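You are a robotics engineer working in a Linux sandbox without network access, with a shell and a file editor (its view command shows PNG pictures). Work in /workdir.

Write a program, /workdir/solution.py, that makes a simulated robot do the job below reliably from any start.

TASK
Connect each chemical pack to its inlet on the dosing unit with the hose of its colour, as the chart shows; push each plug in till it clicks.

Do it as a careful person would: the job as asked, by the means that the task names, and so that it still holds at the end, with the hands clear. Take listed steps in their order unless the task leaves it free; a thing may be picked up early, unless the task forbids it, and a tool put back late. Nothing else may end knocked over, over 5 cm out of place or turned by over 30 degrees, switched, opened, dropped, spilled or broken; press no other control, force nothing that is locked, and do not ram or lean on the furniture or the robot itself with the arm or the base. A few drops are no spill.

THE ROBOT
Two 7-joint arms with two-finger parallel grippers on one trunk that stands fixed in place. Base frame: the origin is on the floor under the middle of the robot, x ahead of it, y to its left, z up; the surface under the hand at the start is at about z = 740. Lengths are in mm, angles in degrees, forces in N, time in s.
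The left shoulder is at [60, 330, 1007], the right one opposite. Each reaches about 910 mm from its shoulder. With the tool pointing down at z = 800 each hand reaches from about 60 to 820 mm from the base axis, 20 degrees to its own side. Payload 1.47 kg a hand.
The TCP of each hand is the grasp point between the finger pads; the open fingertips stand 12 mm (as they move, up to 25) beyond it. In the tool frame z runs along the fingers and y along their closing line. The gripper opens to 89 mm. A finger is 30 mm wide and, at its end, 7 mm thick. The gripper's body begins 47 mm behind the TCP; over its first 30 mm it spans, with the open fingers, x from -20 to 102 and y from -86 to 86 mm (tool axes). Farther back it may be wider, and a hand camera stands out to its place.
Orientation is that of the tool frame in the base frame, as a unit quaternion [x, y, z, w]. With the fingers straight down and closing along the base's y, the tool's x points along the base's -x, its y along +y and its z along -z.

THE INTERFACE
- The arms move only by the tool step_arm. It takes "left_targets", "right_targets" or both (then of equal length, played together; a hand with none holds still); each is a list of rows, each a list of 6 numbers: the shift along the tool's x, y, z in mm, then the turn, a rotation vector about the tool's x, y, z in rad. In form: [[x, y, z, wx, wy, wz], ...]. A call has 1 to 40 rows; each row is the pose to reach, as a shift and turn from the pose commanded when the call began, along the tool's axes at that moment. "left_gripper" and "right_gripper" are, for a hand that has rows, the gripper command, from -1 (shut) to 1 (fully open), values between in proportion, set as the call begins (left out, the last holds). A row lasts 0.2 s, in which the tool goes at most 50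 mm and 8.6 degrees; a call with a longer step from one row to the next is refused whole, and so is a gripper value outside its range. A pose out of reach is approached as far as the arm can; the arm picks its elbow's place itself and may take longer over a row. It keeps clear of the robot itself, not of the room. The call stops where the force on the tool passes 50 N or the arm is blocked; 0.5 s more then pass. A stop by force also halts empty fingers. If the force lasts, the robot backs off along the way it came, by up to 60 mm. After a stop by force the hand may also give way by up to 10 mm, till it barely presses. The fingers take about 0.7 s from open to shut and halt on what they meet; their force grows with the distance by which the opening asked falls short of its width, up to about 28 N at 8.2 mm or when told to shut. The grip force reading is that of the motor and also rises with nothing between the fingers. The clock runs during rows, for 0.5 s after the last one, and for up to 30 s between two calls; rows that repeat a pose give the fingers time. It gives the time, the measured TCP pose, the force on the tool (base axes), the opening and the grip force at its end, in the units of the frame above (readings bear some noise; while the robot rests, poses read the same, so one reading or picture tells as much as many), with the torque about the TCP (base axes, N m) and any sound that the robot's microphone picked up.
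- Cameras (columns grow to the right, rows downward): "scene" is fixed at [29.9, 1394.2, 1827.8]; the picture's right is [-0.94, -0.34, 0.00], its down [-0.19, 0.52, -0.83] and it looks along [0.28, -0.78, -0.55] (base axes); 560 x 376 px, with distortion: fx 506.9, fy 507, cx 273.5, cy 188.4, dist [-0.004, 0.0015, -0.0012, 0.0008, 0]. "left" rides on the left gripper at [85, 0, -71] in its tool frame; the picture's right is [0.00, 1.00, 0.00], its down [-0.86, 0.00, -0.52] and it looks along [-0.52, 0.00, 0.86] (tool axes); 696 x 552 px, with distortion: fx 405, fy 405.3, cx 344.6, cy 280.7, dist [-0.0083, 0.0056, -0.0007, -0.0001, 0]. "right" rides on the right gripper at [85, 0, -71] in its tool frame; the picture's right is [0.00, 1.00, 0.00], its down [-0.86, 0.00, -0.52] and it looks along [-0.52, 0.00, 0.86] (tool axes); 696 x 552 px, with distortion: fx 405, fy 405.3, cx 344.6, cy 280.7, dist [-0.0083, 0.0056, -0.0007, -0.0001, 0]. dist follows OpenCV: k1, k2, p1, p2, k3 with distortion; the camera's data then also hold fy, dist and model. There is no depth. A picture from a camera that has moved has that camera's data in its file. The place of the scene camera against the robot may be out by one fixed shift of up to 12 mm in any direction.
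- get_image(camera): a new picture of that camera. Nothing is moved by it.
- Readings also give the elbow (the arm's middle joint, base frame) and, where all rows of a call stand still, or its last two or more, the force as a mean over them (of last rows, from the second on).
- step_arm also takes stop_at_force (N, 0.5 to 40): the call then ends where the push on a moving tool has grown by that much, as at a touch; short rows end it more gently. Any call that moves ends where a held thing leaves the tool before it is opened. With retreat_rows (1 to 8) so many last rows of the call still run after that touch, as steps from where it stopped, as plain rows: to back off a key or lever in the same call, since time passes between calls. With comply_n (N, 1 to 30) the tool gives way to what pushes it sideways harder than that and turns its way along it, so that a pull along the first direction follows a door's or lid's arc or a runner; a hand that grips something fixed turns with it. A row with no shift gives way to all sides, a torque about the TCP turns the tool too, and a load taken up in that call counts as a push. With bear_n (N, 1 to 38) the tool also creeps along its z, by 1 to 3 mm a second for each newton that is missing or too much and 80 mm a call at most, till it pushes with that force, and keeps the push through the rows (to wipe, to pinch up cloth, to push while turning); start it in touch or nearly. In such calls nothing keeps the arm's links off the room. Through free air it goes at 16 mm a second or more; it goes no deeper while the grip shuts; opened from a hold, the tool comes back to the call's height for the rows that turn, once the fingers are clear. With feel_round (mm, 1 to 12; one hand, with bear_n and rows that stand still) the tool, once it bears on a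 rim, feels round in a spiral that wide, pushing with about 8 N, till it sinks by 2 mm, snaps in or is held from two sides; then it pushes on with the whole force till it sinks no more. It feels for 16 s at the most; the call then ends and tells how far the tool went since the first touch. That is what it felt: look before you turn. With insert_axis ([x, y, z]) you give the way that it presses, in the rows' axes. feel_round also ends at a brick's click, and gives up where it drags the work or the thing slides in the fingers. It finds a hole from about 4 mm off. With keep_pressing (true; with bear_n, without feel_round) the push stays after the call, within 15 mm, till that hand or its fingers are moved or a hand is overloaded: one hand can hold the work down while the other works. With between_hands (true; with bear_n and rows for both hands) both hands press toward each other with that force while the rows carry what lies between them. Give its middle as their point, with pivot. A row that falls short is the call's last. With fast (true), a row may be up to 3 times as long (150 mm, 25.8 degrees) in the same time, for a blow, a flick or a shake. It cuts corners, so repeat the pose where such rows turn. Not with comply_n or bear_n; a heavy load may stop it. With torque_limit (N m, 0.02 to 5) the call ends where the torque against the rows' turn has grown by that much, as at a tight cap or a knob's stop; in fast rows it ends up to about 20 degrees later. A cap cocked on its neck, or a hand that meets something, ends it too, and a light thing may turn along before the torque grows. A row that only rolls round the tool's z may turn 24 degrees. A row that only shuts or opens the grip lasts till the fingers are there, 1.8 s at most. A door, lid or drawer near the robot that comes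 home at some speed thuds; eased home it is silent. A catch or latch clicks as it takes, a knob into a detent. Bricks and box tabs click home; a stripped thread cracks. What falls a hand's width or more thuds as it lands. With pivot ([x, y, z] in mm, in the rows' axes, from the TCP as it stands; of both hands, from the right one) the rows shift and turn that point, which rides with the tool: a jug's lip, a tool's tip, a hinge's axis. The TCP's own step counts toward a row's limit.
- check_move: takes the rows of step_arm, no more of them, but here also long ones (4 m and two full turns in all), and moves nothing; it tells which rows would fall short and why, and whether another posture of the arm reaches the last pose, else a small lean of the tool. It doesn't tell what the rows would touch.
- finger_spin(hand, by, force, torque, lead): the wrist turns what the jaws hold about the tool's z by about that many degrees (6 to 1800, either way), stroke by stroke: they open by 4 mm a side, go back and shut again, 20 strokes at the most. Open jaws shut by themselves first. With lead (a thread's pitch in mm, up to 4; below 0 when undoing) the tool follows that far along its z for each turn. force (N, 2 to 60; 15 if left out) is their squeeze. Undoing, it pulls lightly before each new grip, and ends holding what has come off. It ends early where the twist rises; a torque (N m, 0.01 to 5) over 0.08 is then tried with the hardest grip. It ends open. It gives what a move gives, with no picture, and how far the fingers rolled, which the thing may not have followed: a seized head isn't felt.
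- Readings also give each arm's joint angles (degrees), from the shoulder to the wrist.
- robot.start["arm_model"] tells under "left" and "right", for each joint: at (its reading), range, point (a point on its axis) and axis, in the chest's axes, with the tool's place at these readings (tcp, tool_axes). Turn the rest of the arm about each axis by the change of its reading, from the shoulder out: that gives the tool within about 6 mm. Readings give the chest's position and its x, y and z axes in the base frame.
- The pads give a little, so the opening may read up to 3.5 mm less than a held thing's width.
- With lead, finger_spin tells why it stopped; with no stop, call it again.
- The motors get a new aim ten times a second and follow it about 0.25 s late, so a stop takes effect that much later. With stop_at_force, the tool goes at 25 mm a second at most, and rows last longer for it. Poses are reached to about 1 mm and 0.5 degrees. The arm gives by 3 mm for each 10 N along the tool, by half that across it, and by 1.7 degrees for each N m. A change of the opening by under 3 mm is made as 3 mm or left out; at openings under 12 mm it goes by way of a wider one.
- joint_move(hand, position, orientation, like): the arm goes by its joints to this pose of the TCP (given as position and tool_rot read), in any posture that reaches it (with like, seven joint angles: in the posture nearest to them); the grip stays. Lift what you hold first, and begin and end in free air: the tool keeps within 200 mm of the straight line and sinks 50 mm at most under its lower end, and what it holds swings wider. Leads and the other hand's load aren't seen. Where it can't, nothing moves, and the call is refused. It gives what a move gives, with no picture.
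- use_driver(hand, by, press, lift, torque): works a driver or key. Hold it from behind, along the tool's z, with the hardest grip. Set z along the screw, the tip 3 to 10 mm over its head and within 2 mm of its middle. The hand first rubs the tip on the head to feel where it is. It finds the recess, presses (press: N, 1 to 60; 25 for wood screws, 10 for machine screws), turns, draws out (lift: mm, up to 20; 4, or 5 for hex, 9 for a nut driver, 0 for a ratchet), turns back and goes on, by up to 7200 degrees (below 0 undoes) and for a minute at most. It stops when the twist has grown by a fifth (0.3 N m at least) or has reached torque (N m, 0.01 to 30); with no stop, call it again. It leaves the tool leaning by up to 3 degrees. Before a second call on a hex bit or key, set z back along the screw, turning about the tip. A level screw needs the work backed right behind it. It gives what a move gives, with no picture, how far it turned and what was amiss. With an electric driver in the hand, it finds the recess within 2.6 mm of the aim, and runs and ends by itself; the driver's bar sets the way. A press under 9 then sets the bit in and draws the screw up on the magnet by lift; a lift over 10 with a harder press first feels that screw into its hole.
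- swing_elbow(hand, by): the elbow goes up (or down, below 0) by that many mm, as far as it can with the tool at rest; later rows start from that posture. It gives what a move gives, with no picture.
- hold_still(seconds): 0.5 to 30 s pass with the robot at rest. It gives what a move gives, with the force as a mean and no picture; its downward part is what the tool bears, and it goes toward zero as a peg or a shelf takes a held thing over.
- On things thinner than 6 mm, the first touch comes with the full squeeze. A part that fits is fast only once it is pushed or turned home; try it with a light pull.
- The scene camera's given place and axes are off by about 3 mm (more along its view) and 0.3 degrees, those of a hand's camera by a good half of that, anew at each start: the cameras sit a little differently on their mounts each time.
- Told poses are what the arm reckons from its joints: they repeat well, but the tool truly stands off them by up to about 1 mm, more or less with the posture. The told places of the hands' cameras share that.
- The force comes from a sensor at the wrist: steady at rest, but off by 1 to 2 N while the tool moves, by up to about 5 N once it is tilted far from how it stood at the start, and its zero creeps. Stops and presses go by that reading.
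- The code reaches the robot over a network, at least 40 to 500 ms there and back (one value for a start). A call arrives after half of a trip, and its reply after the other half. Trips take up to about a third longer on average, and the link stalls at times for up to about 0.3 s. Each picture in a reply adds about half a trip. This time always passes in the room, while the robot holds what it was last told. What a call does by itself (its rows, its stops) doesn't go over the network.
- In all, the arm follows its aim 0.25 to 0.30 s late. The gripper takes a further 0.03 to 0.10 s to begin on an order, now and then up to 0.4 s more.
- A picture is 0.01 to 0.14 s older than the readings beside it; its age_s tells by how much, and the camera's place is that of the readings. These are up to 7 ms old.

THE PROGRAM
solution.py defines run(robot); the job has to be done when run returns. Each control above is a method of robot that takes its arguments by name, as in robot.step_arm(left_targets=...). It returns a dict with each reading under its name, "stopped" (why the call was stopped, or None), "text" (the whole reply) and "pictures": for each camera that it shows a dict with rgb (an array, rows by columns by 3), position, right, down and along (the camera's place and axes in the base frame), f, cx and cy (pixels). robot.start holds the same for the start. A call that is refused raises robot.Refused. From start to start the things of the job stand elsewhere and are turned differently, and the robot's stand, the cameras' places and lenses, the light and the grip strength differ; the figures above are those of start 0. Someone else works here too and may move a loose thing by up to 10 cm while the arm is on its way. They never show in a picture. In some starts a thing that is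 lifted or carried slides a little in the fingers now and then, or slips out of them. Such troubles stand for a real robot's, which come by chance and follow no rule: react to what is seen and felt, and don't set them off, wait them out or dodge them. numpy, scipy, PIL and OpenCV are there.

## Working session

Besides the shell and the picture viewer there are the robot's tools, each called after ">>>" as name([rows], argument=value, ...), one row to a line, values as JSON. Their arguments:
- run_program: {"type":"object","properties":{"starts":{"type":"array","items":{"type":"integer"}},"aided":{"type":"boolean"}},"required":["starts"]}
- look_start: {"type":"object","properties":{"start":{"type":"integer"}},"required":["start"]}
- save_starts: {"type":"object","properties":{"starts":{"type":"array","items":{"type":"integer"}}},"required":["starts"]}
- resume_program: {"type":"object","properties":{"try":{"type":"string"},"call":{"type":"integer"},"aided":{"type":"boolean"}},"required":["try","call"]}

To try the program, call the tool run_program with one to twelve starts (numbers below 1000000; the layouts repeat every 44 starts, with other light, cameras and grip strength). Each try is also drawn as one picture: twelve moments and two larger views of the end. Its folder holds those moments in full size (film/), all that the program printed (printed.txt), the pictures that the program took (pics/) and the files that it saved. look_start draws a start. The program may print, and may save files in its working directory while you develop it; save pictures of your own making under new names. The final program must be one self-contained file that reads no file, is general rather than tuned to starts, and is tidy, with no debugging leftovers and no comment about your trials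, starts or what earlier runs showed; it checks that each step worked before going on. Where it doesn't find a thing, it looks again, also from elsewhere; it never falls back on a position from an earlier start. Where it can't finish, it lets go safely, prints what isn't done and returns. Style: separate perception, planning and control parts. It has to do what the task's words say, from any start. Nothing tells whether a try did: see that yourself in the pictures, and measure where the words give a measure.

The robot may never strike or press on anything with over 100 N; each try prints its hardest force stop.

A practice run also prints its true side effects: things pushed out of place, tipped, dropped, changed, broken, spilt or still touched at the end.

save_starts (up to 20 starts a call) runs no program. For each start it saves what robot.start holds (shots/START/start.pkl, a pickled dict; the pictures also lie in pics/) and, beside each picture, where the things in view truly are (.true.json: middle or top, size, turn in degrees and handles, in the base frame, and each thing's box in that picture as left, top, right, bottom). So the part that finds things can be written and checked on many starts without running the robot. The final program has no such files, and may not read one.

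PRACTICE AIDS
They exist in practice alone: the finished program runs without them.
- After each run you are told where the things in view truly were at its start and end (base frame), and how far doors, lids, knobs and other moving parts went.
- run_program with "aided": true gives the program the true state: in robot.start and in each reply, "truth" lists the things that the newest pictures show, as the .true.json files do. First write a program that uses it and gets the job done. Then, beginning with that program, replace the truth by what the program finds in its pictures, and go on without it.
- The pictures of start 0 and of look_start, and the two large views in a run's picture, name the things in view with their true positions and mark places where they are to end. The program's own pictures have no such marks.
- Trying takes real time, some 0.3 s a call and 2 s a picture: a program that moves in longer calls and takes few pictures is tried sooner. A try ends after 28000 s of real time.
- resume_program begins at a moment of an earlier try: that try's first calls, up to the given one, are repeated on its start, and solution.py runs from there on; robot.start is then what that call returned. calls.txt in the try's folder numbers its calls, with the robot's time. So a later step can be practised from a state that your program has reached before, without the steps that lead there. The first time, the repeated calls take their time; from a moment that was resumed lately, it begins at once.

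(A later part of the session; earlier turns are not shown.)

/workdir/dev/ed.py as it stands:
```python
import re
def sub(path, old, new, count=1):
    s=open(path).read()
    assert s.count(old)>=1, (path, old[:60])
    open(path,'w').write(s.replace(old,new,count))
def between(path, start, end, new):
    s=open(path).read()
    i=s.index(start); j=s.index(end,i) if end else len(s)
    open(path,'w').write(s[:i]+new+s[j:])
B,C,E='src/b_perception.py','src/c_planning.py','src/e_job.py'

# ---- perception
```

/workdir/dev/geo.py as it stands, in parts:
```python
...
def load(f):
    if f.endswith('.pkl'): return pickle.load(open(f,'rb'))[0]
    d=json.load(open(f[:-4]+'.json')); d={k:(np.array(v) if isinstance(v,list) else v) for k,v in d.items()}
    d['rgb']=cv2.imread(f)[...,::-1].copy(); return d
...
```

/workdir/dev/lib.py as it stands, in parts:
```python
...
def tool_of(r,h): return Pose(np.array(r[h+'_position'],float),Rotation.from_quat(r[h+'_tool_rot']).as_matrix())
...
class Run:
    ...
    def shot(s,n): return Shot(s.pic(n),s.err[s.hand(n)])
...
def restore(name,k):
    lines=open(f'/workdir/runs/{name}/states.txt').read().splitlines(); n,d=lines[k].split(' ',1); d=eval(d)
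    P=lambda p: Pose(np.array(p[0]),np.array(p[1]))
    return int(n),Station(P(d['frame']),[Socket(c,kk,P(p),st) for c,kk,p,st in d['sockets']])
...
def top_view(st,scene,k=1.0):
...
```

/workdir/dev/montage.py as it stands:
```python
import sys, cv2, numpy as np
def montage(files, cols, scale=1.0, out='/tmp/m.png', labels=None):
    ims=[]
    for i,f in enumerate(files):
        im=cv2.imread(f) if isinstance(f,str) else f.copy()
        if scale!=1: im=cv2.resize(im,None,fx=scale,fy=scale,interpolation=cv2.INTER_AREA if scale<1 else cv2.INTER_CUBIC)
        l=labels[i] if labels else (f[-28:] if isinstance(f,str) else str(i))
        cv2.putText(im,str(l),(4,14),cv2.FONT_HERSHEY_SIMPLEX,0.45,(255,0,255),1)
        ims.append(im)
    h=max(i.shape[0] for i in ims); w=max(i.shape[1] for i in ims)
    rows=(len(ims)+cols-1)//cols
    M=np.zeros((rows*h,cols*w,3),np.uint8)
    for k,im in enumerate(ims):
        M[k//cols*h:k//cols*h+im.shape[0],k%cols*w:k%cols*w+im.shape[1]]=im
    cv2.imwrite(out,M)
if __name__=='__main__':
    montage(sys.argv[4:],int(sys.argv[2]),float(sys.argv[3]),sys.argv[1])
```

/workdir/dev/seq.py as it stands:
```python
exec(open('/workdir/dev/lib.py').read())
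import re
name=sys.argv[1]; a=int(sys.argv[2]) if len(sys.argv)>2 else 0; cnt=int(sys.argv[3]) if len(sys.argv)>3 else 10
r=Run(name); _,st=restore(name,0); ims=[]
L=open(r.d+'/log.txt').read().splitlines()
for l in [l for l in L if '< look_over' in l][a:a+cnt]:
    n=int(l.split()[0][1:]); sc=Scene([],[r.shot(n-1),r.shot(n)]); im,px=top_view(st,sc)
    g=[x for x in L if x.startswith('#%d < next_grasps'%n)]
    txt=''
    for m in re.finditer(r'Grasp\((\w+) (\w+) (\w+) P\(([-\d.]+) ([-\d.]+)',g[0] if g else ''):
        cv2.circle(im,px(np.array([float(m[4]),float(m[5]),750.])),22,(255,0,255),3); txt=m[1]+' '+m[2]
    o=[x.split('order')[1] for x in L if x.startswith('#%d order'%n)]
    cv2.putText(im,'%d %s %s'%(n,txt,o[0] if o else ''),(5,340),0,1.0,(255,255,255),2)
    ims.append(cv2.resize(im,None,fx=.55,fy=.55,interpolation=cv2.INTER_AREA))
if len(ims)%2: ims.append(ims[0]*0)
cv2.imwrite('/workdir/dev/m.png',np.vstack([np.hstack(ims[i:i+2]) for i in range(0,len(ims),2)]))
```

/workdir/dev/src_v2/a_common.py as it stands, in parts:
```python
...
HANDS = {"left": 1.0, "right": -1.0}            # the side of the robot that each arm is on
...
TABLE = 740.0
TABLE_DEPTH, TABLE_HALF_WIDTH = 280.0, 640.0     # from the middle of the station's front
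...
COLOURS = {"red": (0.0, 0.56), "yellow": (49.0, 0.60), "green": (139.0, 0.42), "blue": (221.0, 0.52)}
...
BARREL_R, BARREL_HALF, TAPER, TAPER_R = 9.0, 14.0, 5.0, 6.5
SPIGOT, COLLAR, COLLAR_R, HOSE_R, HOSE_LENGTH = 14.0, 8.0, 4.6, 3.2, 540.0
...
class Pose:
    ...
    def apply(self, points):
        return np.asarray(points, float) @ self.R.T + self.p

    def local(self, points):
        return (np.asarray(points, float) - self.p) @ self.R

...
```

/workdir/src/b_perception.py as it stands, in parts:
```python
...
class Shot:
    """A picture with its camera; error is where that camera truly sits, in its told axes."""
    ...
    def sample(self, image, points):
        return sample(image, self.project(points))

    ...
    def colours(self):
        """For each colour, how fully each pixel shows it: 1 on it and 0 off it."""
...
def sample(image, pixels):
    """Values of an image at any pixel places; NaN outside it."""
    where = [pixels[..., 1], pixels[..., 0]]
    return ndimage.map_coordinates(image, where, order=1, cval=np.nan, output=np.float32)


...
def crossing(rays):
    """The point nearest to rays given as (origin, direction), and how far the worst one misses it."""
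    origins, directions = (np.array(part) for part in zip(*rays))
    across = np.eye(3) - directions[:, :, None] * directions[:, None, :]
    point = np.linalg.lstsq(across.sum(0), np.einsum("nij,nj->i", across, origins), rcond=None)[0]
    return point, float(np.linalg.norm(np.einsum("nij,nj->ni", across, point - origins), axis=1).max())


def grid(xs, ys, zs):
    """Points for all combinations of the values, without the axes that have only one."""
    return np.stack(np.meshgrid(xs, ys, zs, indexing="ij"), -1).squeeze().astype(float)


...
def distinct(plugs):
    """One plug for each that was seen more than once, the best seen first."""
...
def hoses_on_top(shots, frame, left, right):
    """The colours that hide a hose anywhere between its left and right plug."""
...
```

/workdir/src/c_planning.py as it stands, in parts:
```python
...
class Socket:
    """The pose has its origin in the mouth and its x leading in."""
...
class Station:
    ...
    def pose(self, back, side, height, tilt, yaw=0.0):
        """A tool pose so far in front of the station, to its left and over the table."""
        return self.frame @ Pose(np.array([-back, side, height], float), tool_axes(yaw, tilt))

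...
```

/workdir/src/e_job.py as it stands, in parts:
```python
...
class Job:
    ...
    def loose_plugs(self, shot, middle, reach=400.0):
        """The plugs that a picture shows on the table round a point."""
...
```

View /workdir/dev/m.png

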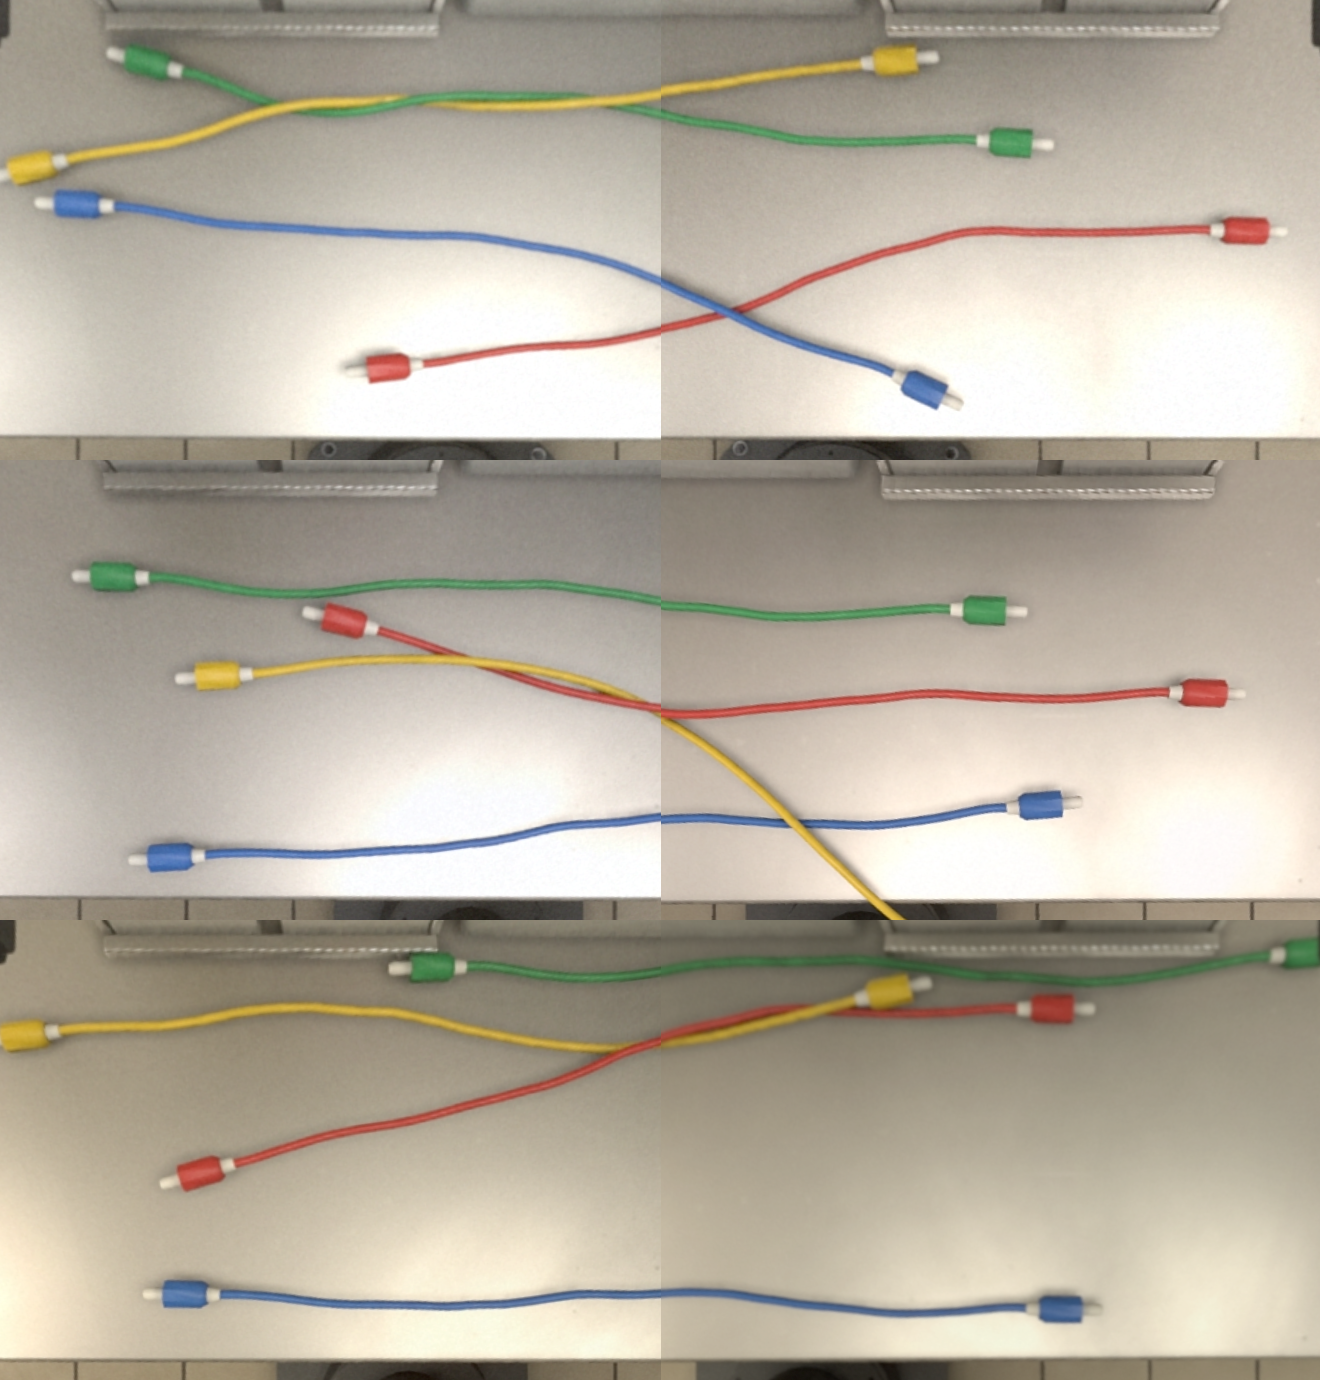

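```bash
cd /workdir && cp -r src dev/src_v3 && python3 dev/seq.py 011_start21 0 8; ls shots/3 shots/3/pics; python3 -c "
import json;d=json.load(open('/workdir/shots/3/pics/000_left.true.json'));print(json.dumps(d)[:1500])"
```

```text
shots/3:
pics
start.pkl

shots/3/pics:
000_left.json
000_left.png
000_left.true.json
000_right.json
000_right.png
000_right.true.json
000_scene.json
000_scene.png
000_scene.true.json
{"time_s": 0.0, "things": [{"name": "red hose", "centre": [294.0, -31.0, 744.0], "corners": [[269.0, -300.0, 749.0], [269.0, -300.0, 749.0], [318.0, 238.0, 749.0], [318.0, 238.0, 749.0]], "top_z": 749.0, "box": [-11, 45, 415, 92]}, {"name": "red hose plug", "centre": [320.0, 260.0, 749.0], "size": [18.0, 18.0, 50.0], "yaw": 86.0, "tilt": 90, "foot_top_z": [740.0, 758.0], "box": [413, 81, 463, 102]}, {"name": "red hose plug", "centre": [267.0, -323.0, 749.0], "size": [18.0, 18.0, 50.0], "yaw": 15.0, "tilt": 90, "foot_top_z": [740.0, 758.0]}, {"name": "blue hose", "centre": [266.0, 57.0, 744.0], "corners": [[271.0, 327.0, 749.0], [262.0, -213.0, 749.0], [262.0, -213.0, 749.0], [271.0, 327.0, 749.0]], "top_z": 749.0, "box": [-11, 16, 512, 41]}, {"name": "blue hose plug", "centre": [271.0, 350.0, 749.0], "size": [18.0, 18.0, 50.0], "yaw": 170.0, "tilt": 90, "foot_top_z": [740.0, 758.0], "box": [510, 25, 564, 47]}, {"name": "blue hose plug", "centre": [262.0, -236.0, 749.0], "size": [18.0, 18.0, 50.0], "yaw": 16.0, "tilt": 90, "foot_top_z": [740.0, 758.0]}, {"name": "green hose", "centre": [410.0, -42.0, 745.0], "corners": [[361.0, -306.0, 749.0], [361.0, -306.0, 749.0], [469.0, 222.0, 749.0], [469.0, 222.0, 749.0]], "top_z": 749.0, "box": [-10, 134, 390, 229]}, {"name": "green hose plug", "centre": [474.0, 244.0, 749.0], "size": [18.0, 18.0, 50.0], "yaw": -109.0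, "tilt": 90, "foot_top_z": [740.0, 758.0], "box": [389, 220, 430, 240]}, {"name": "green hose plug", "centre": [359.0, 
```

View /workdir/dev/m.png

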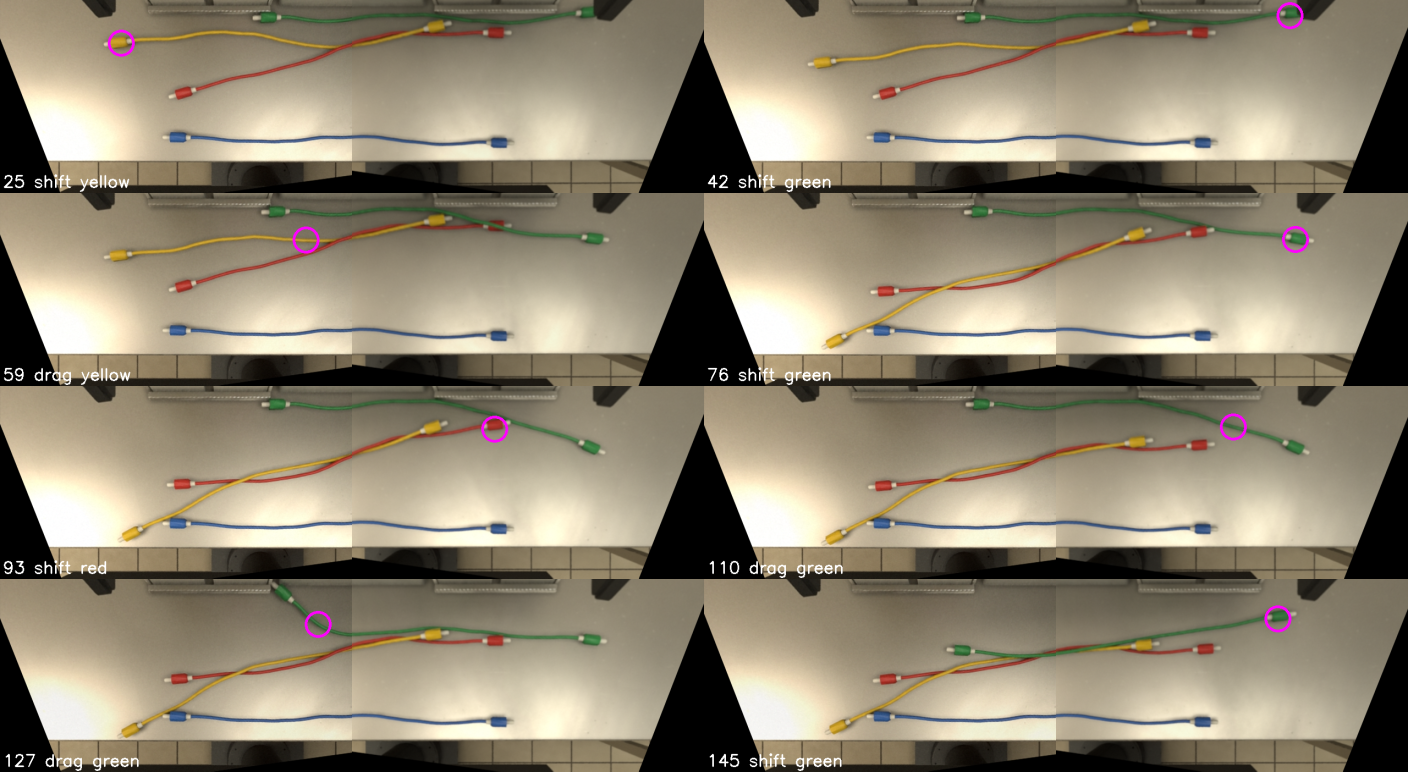

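```bash
cd /workdir && cat > dev/e1.py <<'EOF'
exec(open('/workdir/dev/ed.py').read())
between(B,'def hoses_on_top(',None,'''@dataclass
class Scene:
    """The loose plugs, and the pictures of the table in which they were found."""
    plugs: list
    shots: list
    tangle: "Tangle" = None

    def strength(self, points, colour):
        """How fully each point has the colour in the picture that was taken from nearest to it."""
        values = np.array([shot.sample(shot.colours[colour], points) for shot in self.shots])
        distances = np.array([np.linalg.norm(points - shot.camera.p, axis=-1) for shot in self.shots])
        nearest = np.where(np.isnan(values), np.inf, distances).argmin(0)
        return np.nan_to_num(np.take_along_axis(values, nearest[None], 0)[0])


# --------------------------------------------------------------------------- how the hoses lie

@dataclass
class Course:
    """A loose hose that runs along the table: its x in the station's frame, for ys that rise by 1 mm."""
    xs: np.ndarray
    ys: np.ndarray

    def at(self, ys):
        """NaN beyond its ends."""
        return np.interp(ys, self.ys, self.xs, left=np.nan, right=np.nan)


@dataclass
class Crossing:
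    top: str
    under: str
    y: float


def hose_course(scene, frame, colour):
    """The course of a hose, bridged where others hide it; None unless it runs along the table."""
    xs, ys = np.arange(-TABLE_DEPTH, 0.0), np.arange(-TABLE_HALF_WIDTH, TABLE_HALF_WIDTH)
    strength = ndimage.gaussian_filter(scene.strength(frame.apply(grid(xs, ys, [1.5 * HOSE_R])), colour), (2.2, 1.0))
    seen = ndimage.binary_opening(strength.max(0) > 0.38, np.ones(7))
    plugs = [frame.local(plug.pose.p)[1] for plug in scene.plugs if plug.colour == colour]
    if len(plugs) == 2:
        seen &= (ys > min(plugs) - BARREL_HALF) & (ys < max(plugs) + BARREL_HALF)
    if seen.sum() < 200:
        return None
    span = np.arange(ys[seen][0], ys[seen][-1] + 1)
    return Course(ndimage.median_filter(np.interp(span, ys[seen], xs[strength.argmax(0)][seen]), 15, mode="nearest"), span)


class Tangle:
    """The courses of the wholly loose hoses, and which lies on which where they cross."""

    def __init__(self, scene, frame, colours):
        self.courses = {colour: course for colour in colours if (course := hose_course(scene, frame, colour))}
        self.crossings = []
        for pair in itertools.combinations(self.courses, 2):
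            first, second = (self.courses[colour] for colour in pair)
            offsets = np.nan_to_num(first.xs - second.at(first.ys))
            apart = np.flatnonzero(np.abs(offsets) > 2.5)
            for before, after in zip(apart, apart[1:]):
                if offsets[before] * offsets[after] < 0:
                    ys = np.arange(first.ys[before] - 4.0, first.ys[after] + 5.0)
                    top, under = sorted(pair, key=lambda colour: -self.bareness(scene, frame, colour, ys))
                    self.crossings.append(Crossing(top, under, float(ys.mean())))

    def bareness(self, scene, frame, colour, ys):
        """How much of a stretch of a hose is in view."""
        points = frame.apply(np.c_[self.courses[colour].at(ys), ys, np.full(len(ys), 2.3 * HOSE_R)])
        points = points[np.isfinite(points[:, 0])]
        return sum(np.nansum(shot.sample(shot.colours[colour], points)) for shot in scene.shots) / max(len(points), 1)

    def lying_on(self, colour):
        return {crossing.top for crossing in self.crossings if crossing.under == colour}

    def above(self, colour):
        """The hoses that lie on a hose, and those that lie on them."""
        found = self.lying_on(colour)
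        for _ in COLOURS:
            found = found.union(*map(self.lying_on, found))
        return found

    def met(self, colour, side):
        """The crossings of a hose, in turn from its left (side 1) or its right end."""
        return sorted((c for c in self.crossings if colour in (c.top, c.under)), key=lambda c: -side * c.y)
''')
EOF
python3 dev/e1.py
cat > dev/t6.py <<'EOF'
exec(open('/workdir/dev/lib.py').read())
def start_scene(s):
    st=pickle.load(open(f'/workdir/shots/{s}/start.pkl','rb'))
    things={}
    for cam in('scene','left','right'):
        for t in json.load(open(f'/workdir/shots/{s}/pics/000_{cam}.true.json'))['things']: things[(t['name'],tuple(t.get('centre',t.get('top',[0]))))]=t
    return st,list(things.values())
if __name__=='__main__':
    st,th=start_scene(3)
    for t in th: print(t['name'],t.get('centre'),t.get('size'))
    for s in range(30):
        st,th=start_scene(s)
        low=[(t['name'],t['centre']) for t in th if 'plug' in t['name'] and abs(t['centre'][2]-749)>3]
        n=sum('plug' in t['name'] for t in th)
        if low or n!=8: print(s,n,low)
EOF
python3 dev/t6.py
```

```text
red hose [294.0, -31.0, 744.0] None
red hose plug [320.0, 260.0, 749.0] [18.0, 18.0, 50.0]
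red hose plug [267.0, -323.0, 749.0] [18.0, 18.0, 50.0]
blue hose [266.0, 57.0, 744.0] None
blue hose plug [271.0, 350.0, 749.0] [18.0, 18.0, 50.0]
blue hose plug [262.0, -236.0, 749.0] [18.0, 18.0, 50.0]
green hose [410.0, -42.0, 745.0] None
green hose plug [474.0, 244.0, 749.0] [18.0, 18.0, 50.0]
green hose plug [359.0, -329.0, 749.0] [18.0, 18.0, 50.0]
yellow hose [438.0, 53.0, 744.0] None
yellow hose plug [383.0, 341.0, 749.0] [18.0, 18.0, 50.0]
yellow hose plug [475.0, -236.0, 749.0] [18.0, 18.0, 50.0]
detergent pack [585.0, 215.0, 825.0] [95.0, 150.0, 170.0]
sanitiser pack [585.0, -195.0, 825.0] [95.0, 150.0, 170.0]
descaler pack [585.0, 325.0, 825.0] [95.0, 150.0, 170.0]
rinse aid pack [585.0, -305.0, 825.0] [95.0, 150.0, 170.0]
5 8 [('yellow hose plug', [175.0, -192.0, 696.0])]
28 8 [('red hose plug', [473.0, 144.0, 756.0])]
```

```bash
cd /workdir && cat > dev/t7.py <<'EOF'
exec(open('/workdir/dev/t6.py').read().split("if __name__")[0])
def start_station(s):
    st,th=start_scene(s)
    packs=[t['centre'] for t in th if t['name'].endswith('pack')]
    F=round((np.mean([p[0] for p in packs])-75-510)/50)*50+510; 
    ys=sorted(p[1] for p in packs); c=(ys[0]+ys[-1])/2
    frame=Pose(np.array([F,c,TABLE],float),np.eye(3))
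    socks=[Socket(col,'pack',Pose(np.array([F,c+y,790.]),np.eye(3))) for col,y in(('yellow',315),('red',205),('green',-205),('blue',-315))]
    socks+=[Socket(col,'inlet',Pose(np.array([F,c+y,790.]),np.eye(3))) for col,y in(('green',90),('yellow',30),('red',-30),('blue',-90))]
    S=Station(frame,socks); job=Job.__new__(Job); job.station=S
    shots=[Shot(st['pictures'][h]) for h in HANDS]; plugs=[]
    for plug in distinct([p for sh in shots for p in job.loose_plugs(sh,sh.camera.p,520)]):
        if sum(p.colour==plug.colour for p in plugs)<2: plugs.append(plug)
    sc=Scene(plugs,shots); sc.tangle=Tangle(sc,frame,list(COLOURS)); return S,sc
BGR={'red':(0,0,255),'yellow':(0,255,255),'green':(0,200,0),'blue':(255,0,0)}
def draw_tangle(S,sc,k=1.0):
    im,px0=top_view(S,sc,k); im=np.clip(255*(im/255.)**0.8,0,255).astype(np.uint8)
    px=lambda x,y:(int((640-y)*k),int((10-x)*k))
    for c in sc.tangle.crossings:
        x=float(sc.tangle.courses[c.top].at(c.y))
        cv2.circle(im,px(x+22,c.y),8,BGR[c.top],-1); cv2.circle(im,px(x+22,c.y),8,(0,0,0),1)
    return im,px0
if __name__=='__main__':
    ims=[]
    for s in range(int(sys.argv[1]),int(sys.argv[2])):
        S,sc=start_station(s); im,_=draw_tangle(S,sc)
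        tw=[c for c in COLOURS if c in sc.tangle.above(c)]
        cv2.putText(im,'%d %s'%(s,''.join(c[0] for c in tw)),(170,290),0,1.0,(255,0,255),2)
        ims.append(cv2.resize(im[:300,160:1120],None,fx=.75,fy=.75,interpolation=cv2.INTER_AREA))
    if len(ims)%2: ims.append(ims[0]*0)
    cv2.imwrite('/workdir/dev/m.png',np.vstack([np.hstack(ims[i:i+2]) for i in range(0,len(ims),2)]))
EOF
python3 dev/t7.py 0 10
```

```text
numpy/_core/fromnumeric.py:3860: RuntimeWarning: Mean of empty slice.
  return _methods._mean(a, axis=axis, dtype=dtype,
numpy/_core/_methods.py:144: RuntimeWarning: invalid value encountered in scalar divide
  ret = ret.dtype.type(ret / rcount)
Traceback (most recent call last):
  File "/workdir/dev/t7.py", line 26, in <module>
    S,sc=start_station(s); im,_=draw_tangle(S,sc)
         ~~~~~~~~~~~~~^^^
  File "/workdir/dev/t7.py", line 5, in start_station
    F=round((np.mean([p[0] for p in packs])-75-510)/50)*50+510;
      ~~~~~^^^^^^^^^^^^^^^^^^^^^^^^^^^^^^^^^^^^^^^^^^^^
ValueError: cannot convert float NaN to integer
```

View /workdir/dev/m.png

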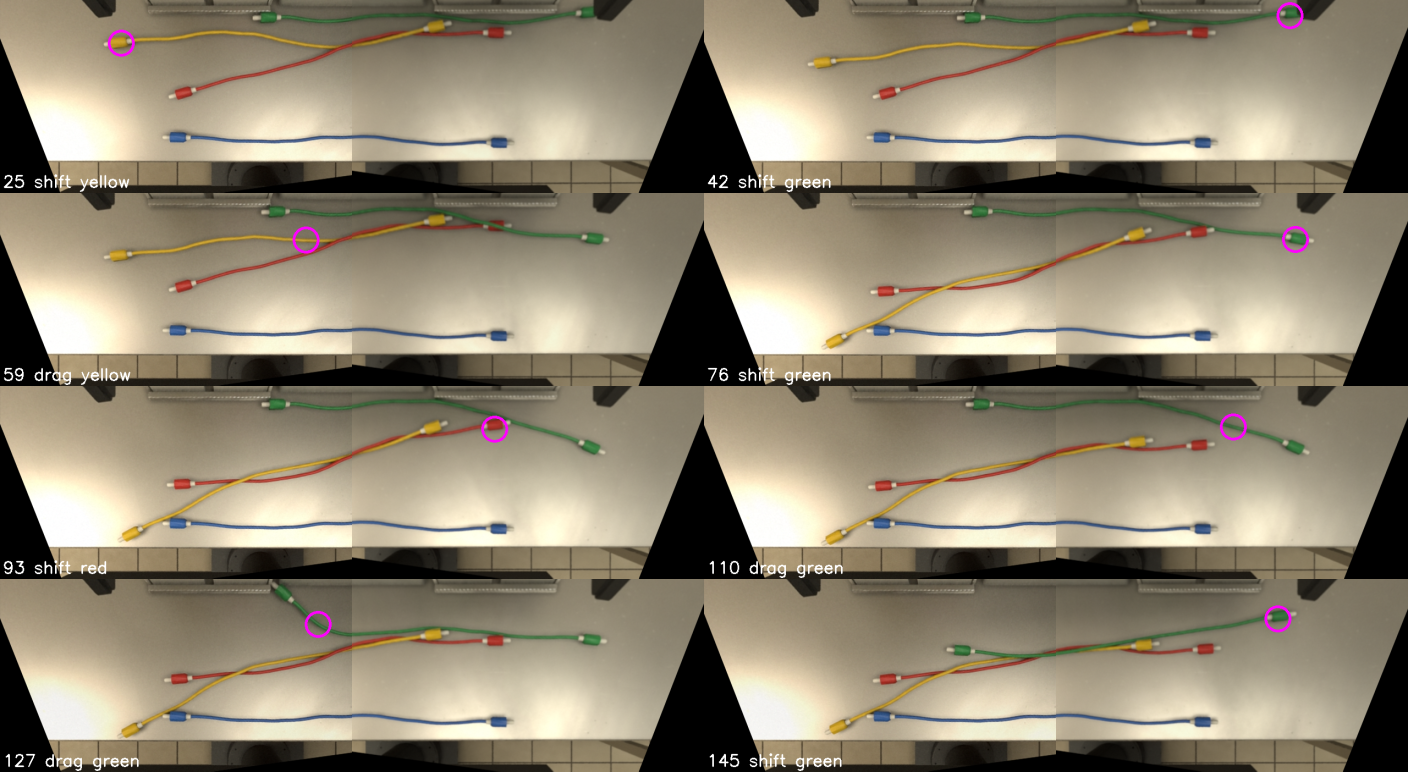

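```bash
cd /workdir && cat > dev/t8.py <<'EOF'
exec(open('/workdir/dev/t6.py').read().split("if __name__")[0])
for s in range(30):
    st,th=start_scene(s)
    print(s,[(t['name'][:5],int(t['centre'][0]),int(t['centre'][1])) for t in th if 'hose' not in t['name']][:5])
EOF
python3 dev/t8.py | cut -c1-130
```

```text
0 []
1 [('deter', 635, 165), ('sanit', 635, -245), ('desca', 635, 275)]
2 [('sanit', 635, -145), ('rinse', 635, -255)]
3 [('deter', 585, 215), ('sanit', 585, -195), ('desca', 585, 325), ('rinse', 585, -305)]
4 []
5 [('sanit', 585, -195), ('deter', 585, 215), ('rinse', 585, -305), ('desca', 585, 325)]
6 [('deter', 585, 265), ('desca', 585, 375), ('sanit', 585, -145)]
7 []
8 [('deter', 585, 215), ('sanit', 585, -195), ('desca', 585, 325), ('rinse', 585, -305)]
9 [('sanit', 635, -145)]
10 [('deter', 635, 165), ('sanit', 635, -245), ('desca', 635, 275)]
11 [('sanit', 585, -195), ('rinse', 585, -305), ('deter', 585, 215)]
12 [('sanit', 585, -195), ('deter', 585, 215), ('rinse', 585, -305)]
13 [('deter', 585, 165), ('sanit', 585, -245), ('desca', 585, 275), ('rinse', 585, -355)]
14 [('sanit', 585, -195), ('deter', 585, 215), ('rinse', 585, -305), ('desca', 585, 325)]
15 [('sanit', 685, -195)]
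16 [('deter', 585, 215), ('sanit', 585, -195), ('desca', 585, 325)]
17 [('sanit', 585, -195), ('rinse', 585, -305), ('deter', 585, 215)]
18 [('deter', 635, 165)]
19 [('sanit', 585, -195), ('deter', 585, 215), ('rinse', 585, -305)]
20 [('deter', 585, 215), ('desca', 585, 325), ('sanit', 585, -195)]
21 [('deter', 585, 115), ('desca', 585, 225), ('sanit', 585, -295), ('rinse', 585, -405)]
22 [('deter', 635, 215), ('desca', 635, 325)]
23 [('deter', 585, 215)]
24 [('deter', 635, 165), ('desca', 635, 275)]
25 [('deter', 585, 215), ('sanit', 585, -195), ('desca', 585, 325), ('rinse', 585, -305)]
26 []
27 [('sanit', 585, -195), ('deter', 585, 215), ('rinse', 585, -305)]
28 [('deter', 585, 215)]
29 [('deter', 585, 165), ('desca', 585, 275)]
```

```bash
cd /workdir && python3 - <<'EOF'
exec(open('/workdir/dev/ed.py').read())
between('dev/t7.py',"    packs=[t","    frame=Pose",'''    OFF={'deter':205,'desca':315,'sanit':-205,'rinse':-315}
    packs=[t for t in th if t['name'].endswith('pack')]
    if packs: F=packs[0]['centre'][0]-75; c=packs[0]['centre'][1]-OFF[packs[0]['name'][:5]]
    else: F,c=restore({0:'010_start0'}.get(s,''),0)[1].frame.p[:2] if s==0 else (610,10)
''')
EOF
python3 dev/t7.py 0 10
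```

```text
(no output)
```

View /workdir/dev/m.png

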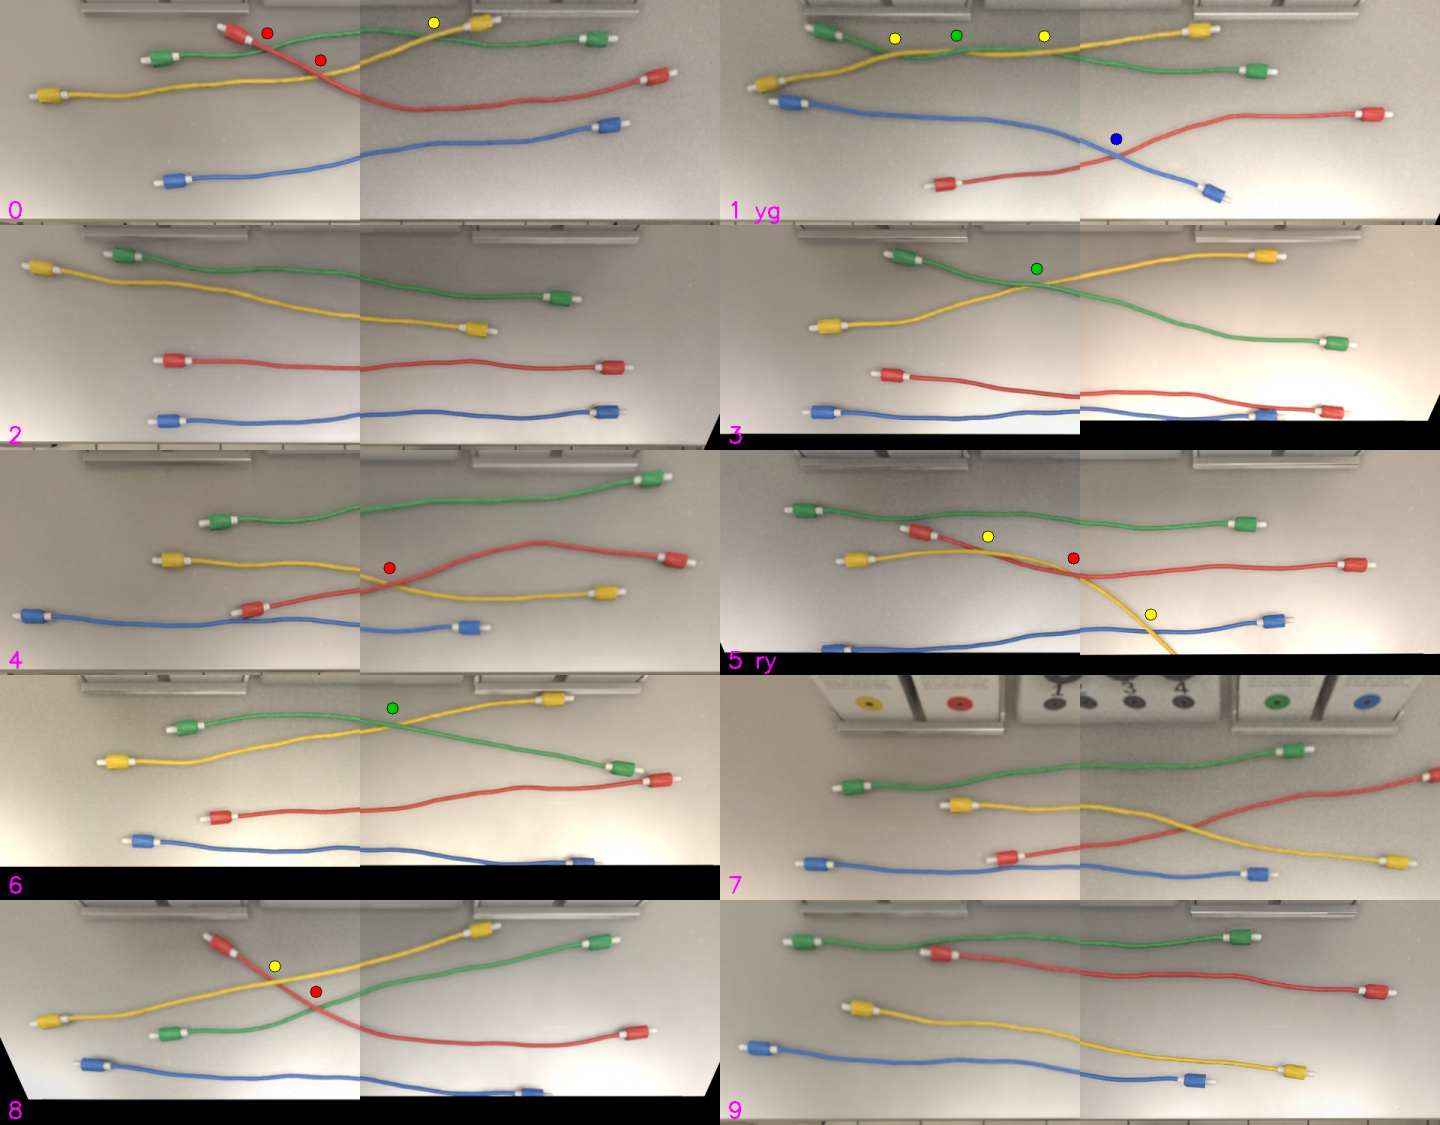

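```bash
cd /workdir && sed -i "s/else (610,10)/else (560,10)/" dev/t7.py && python3 dev/t7.py 10 20 && cp dev/m.png dev/m1.png && python3 dev/t7.py 20 30
```

```text
(no output)
```

View /workdir/dev/m1.png

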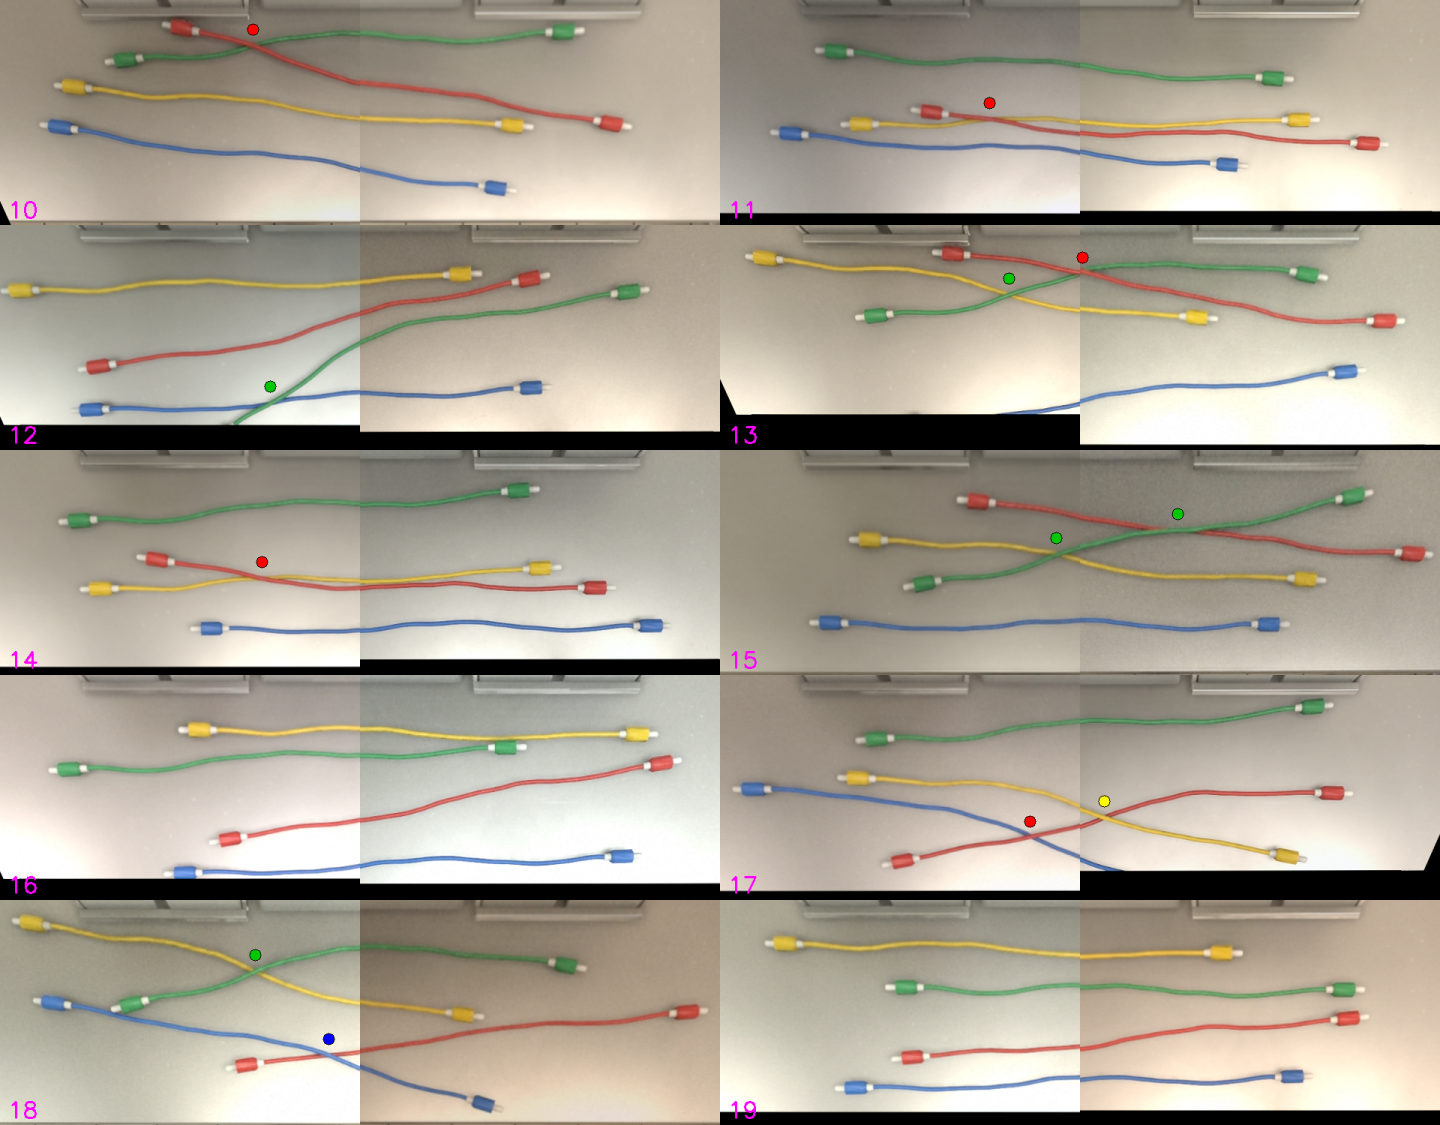

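View /workdir/dev/m.png

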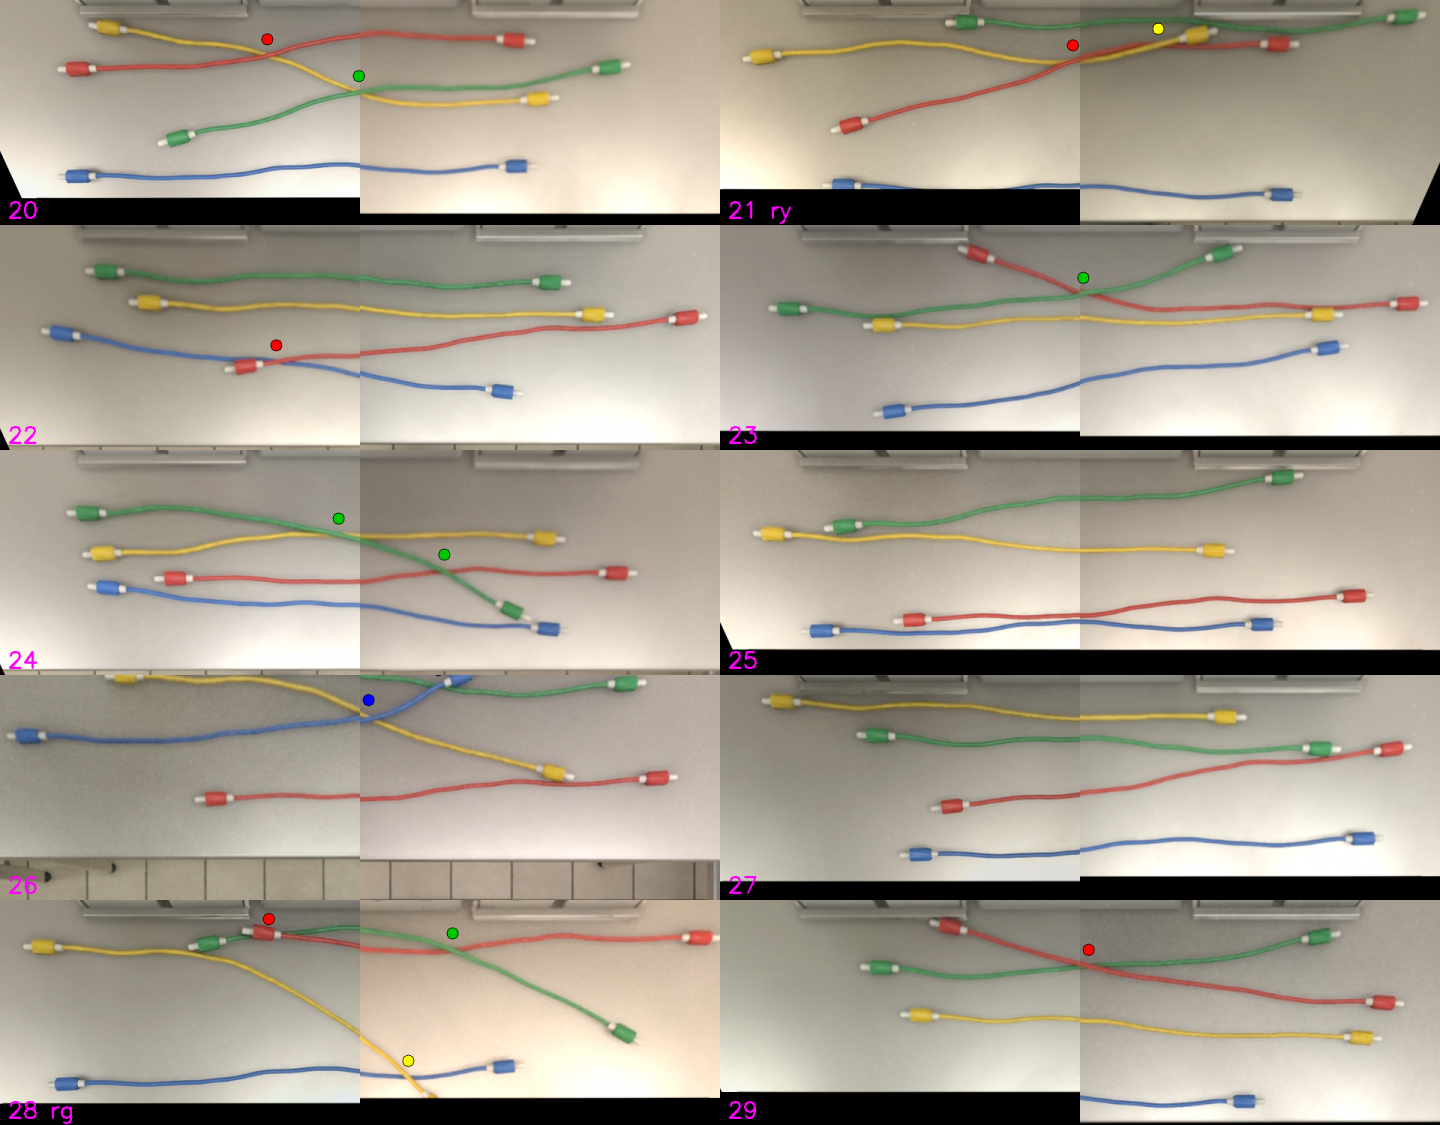

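```bash
cd /workdir && cat > dev/t9.py <<'EOF'
exec(open('/workdir/dev/lib.py').read())
r=Run('011_start28'); m=r.start['arm_model']['left']
T=Pose(np.array(m['tcp']),np.array(m['tool_axes']).T)
for j in m['joints'] if 'joints' in m else []: print(np.round(j['point']),np.round(j['axis'],2),j['range'],np.round(T.local(j['point'])))
rows=[]
for name in glob.glob('runs/011_*'):
    r=Run(name[5:])
    for x in r.R[1:]:
        if 'left_position' in x[2]:
            for h,s in HANDS.items():
                t=tool_of(x[2],h); rows.append((x[2][h+'_joint angles'][3],)+tuple(np.linalg.norm(t.apply([0,0,-L])-[60,330*s,1007]) for L in(200,230,260,290)))
rows=np.array(rows)
for a in range(120,181,6):
    s=rows[(rows[:,0]>=a)&(rows[:,0]<a+6)]
    if len(s): print(a,len(s),np.round(s[:,1:].mean(0)),np.round(s[:,1:].std(0)))
EOF
python3 dev/t9.py
```

```text
120 319 [460. 466. 473. 482.] [35. 24. 16. 17.]
126 558 [433. 441. 450. 461.] [26. 14. 12. 22.]
132 311 [430. 426. 423. 423.] [14. 13. 16. 21.]
138 579 [400. 393. 388. 385.] [19. 19. 23. 27.]
144 680 [367. 360. 354. 352.] [16. 18. 22. 27.]
150 584 [339. 334. 330. 329.] [18. 19. 23. 28.]
156 252 [306. 298. 293. 291.] [22. 23. 26. 31.]
162 98 [268. 267. 270. 275.] [17. 16. 18. 22.]
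168 47 [247. 244. 245. 249.] [15. 12. 14. 19.]
174 36 [218. 218. 223. 231.] [13. 11. 11. 12.]
180 4 [168. 171. 179. 191.] [6. 5. 5. 5.]
```

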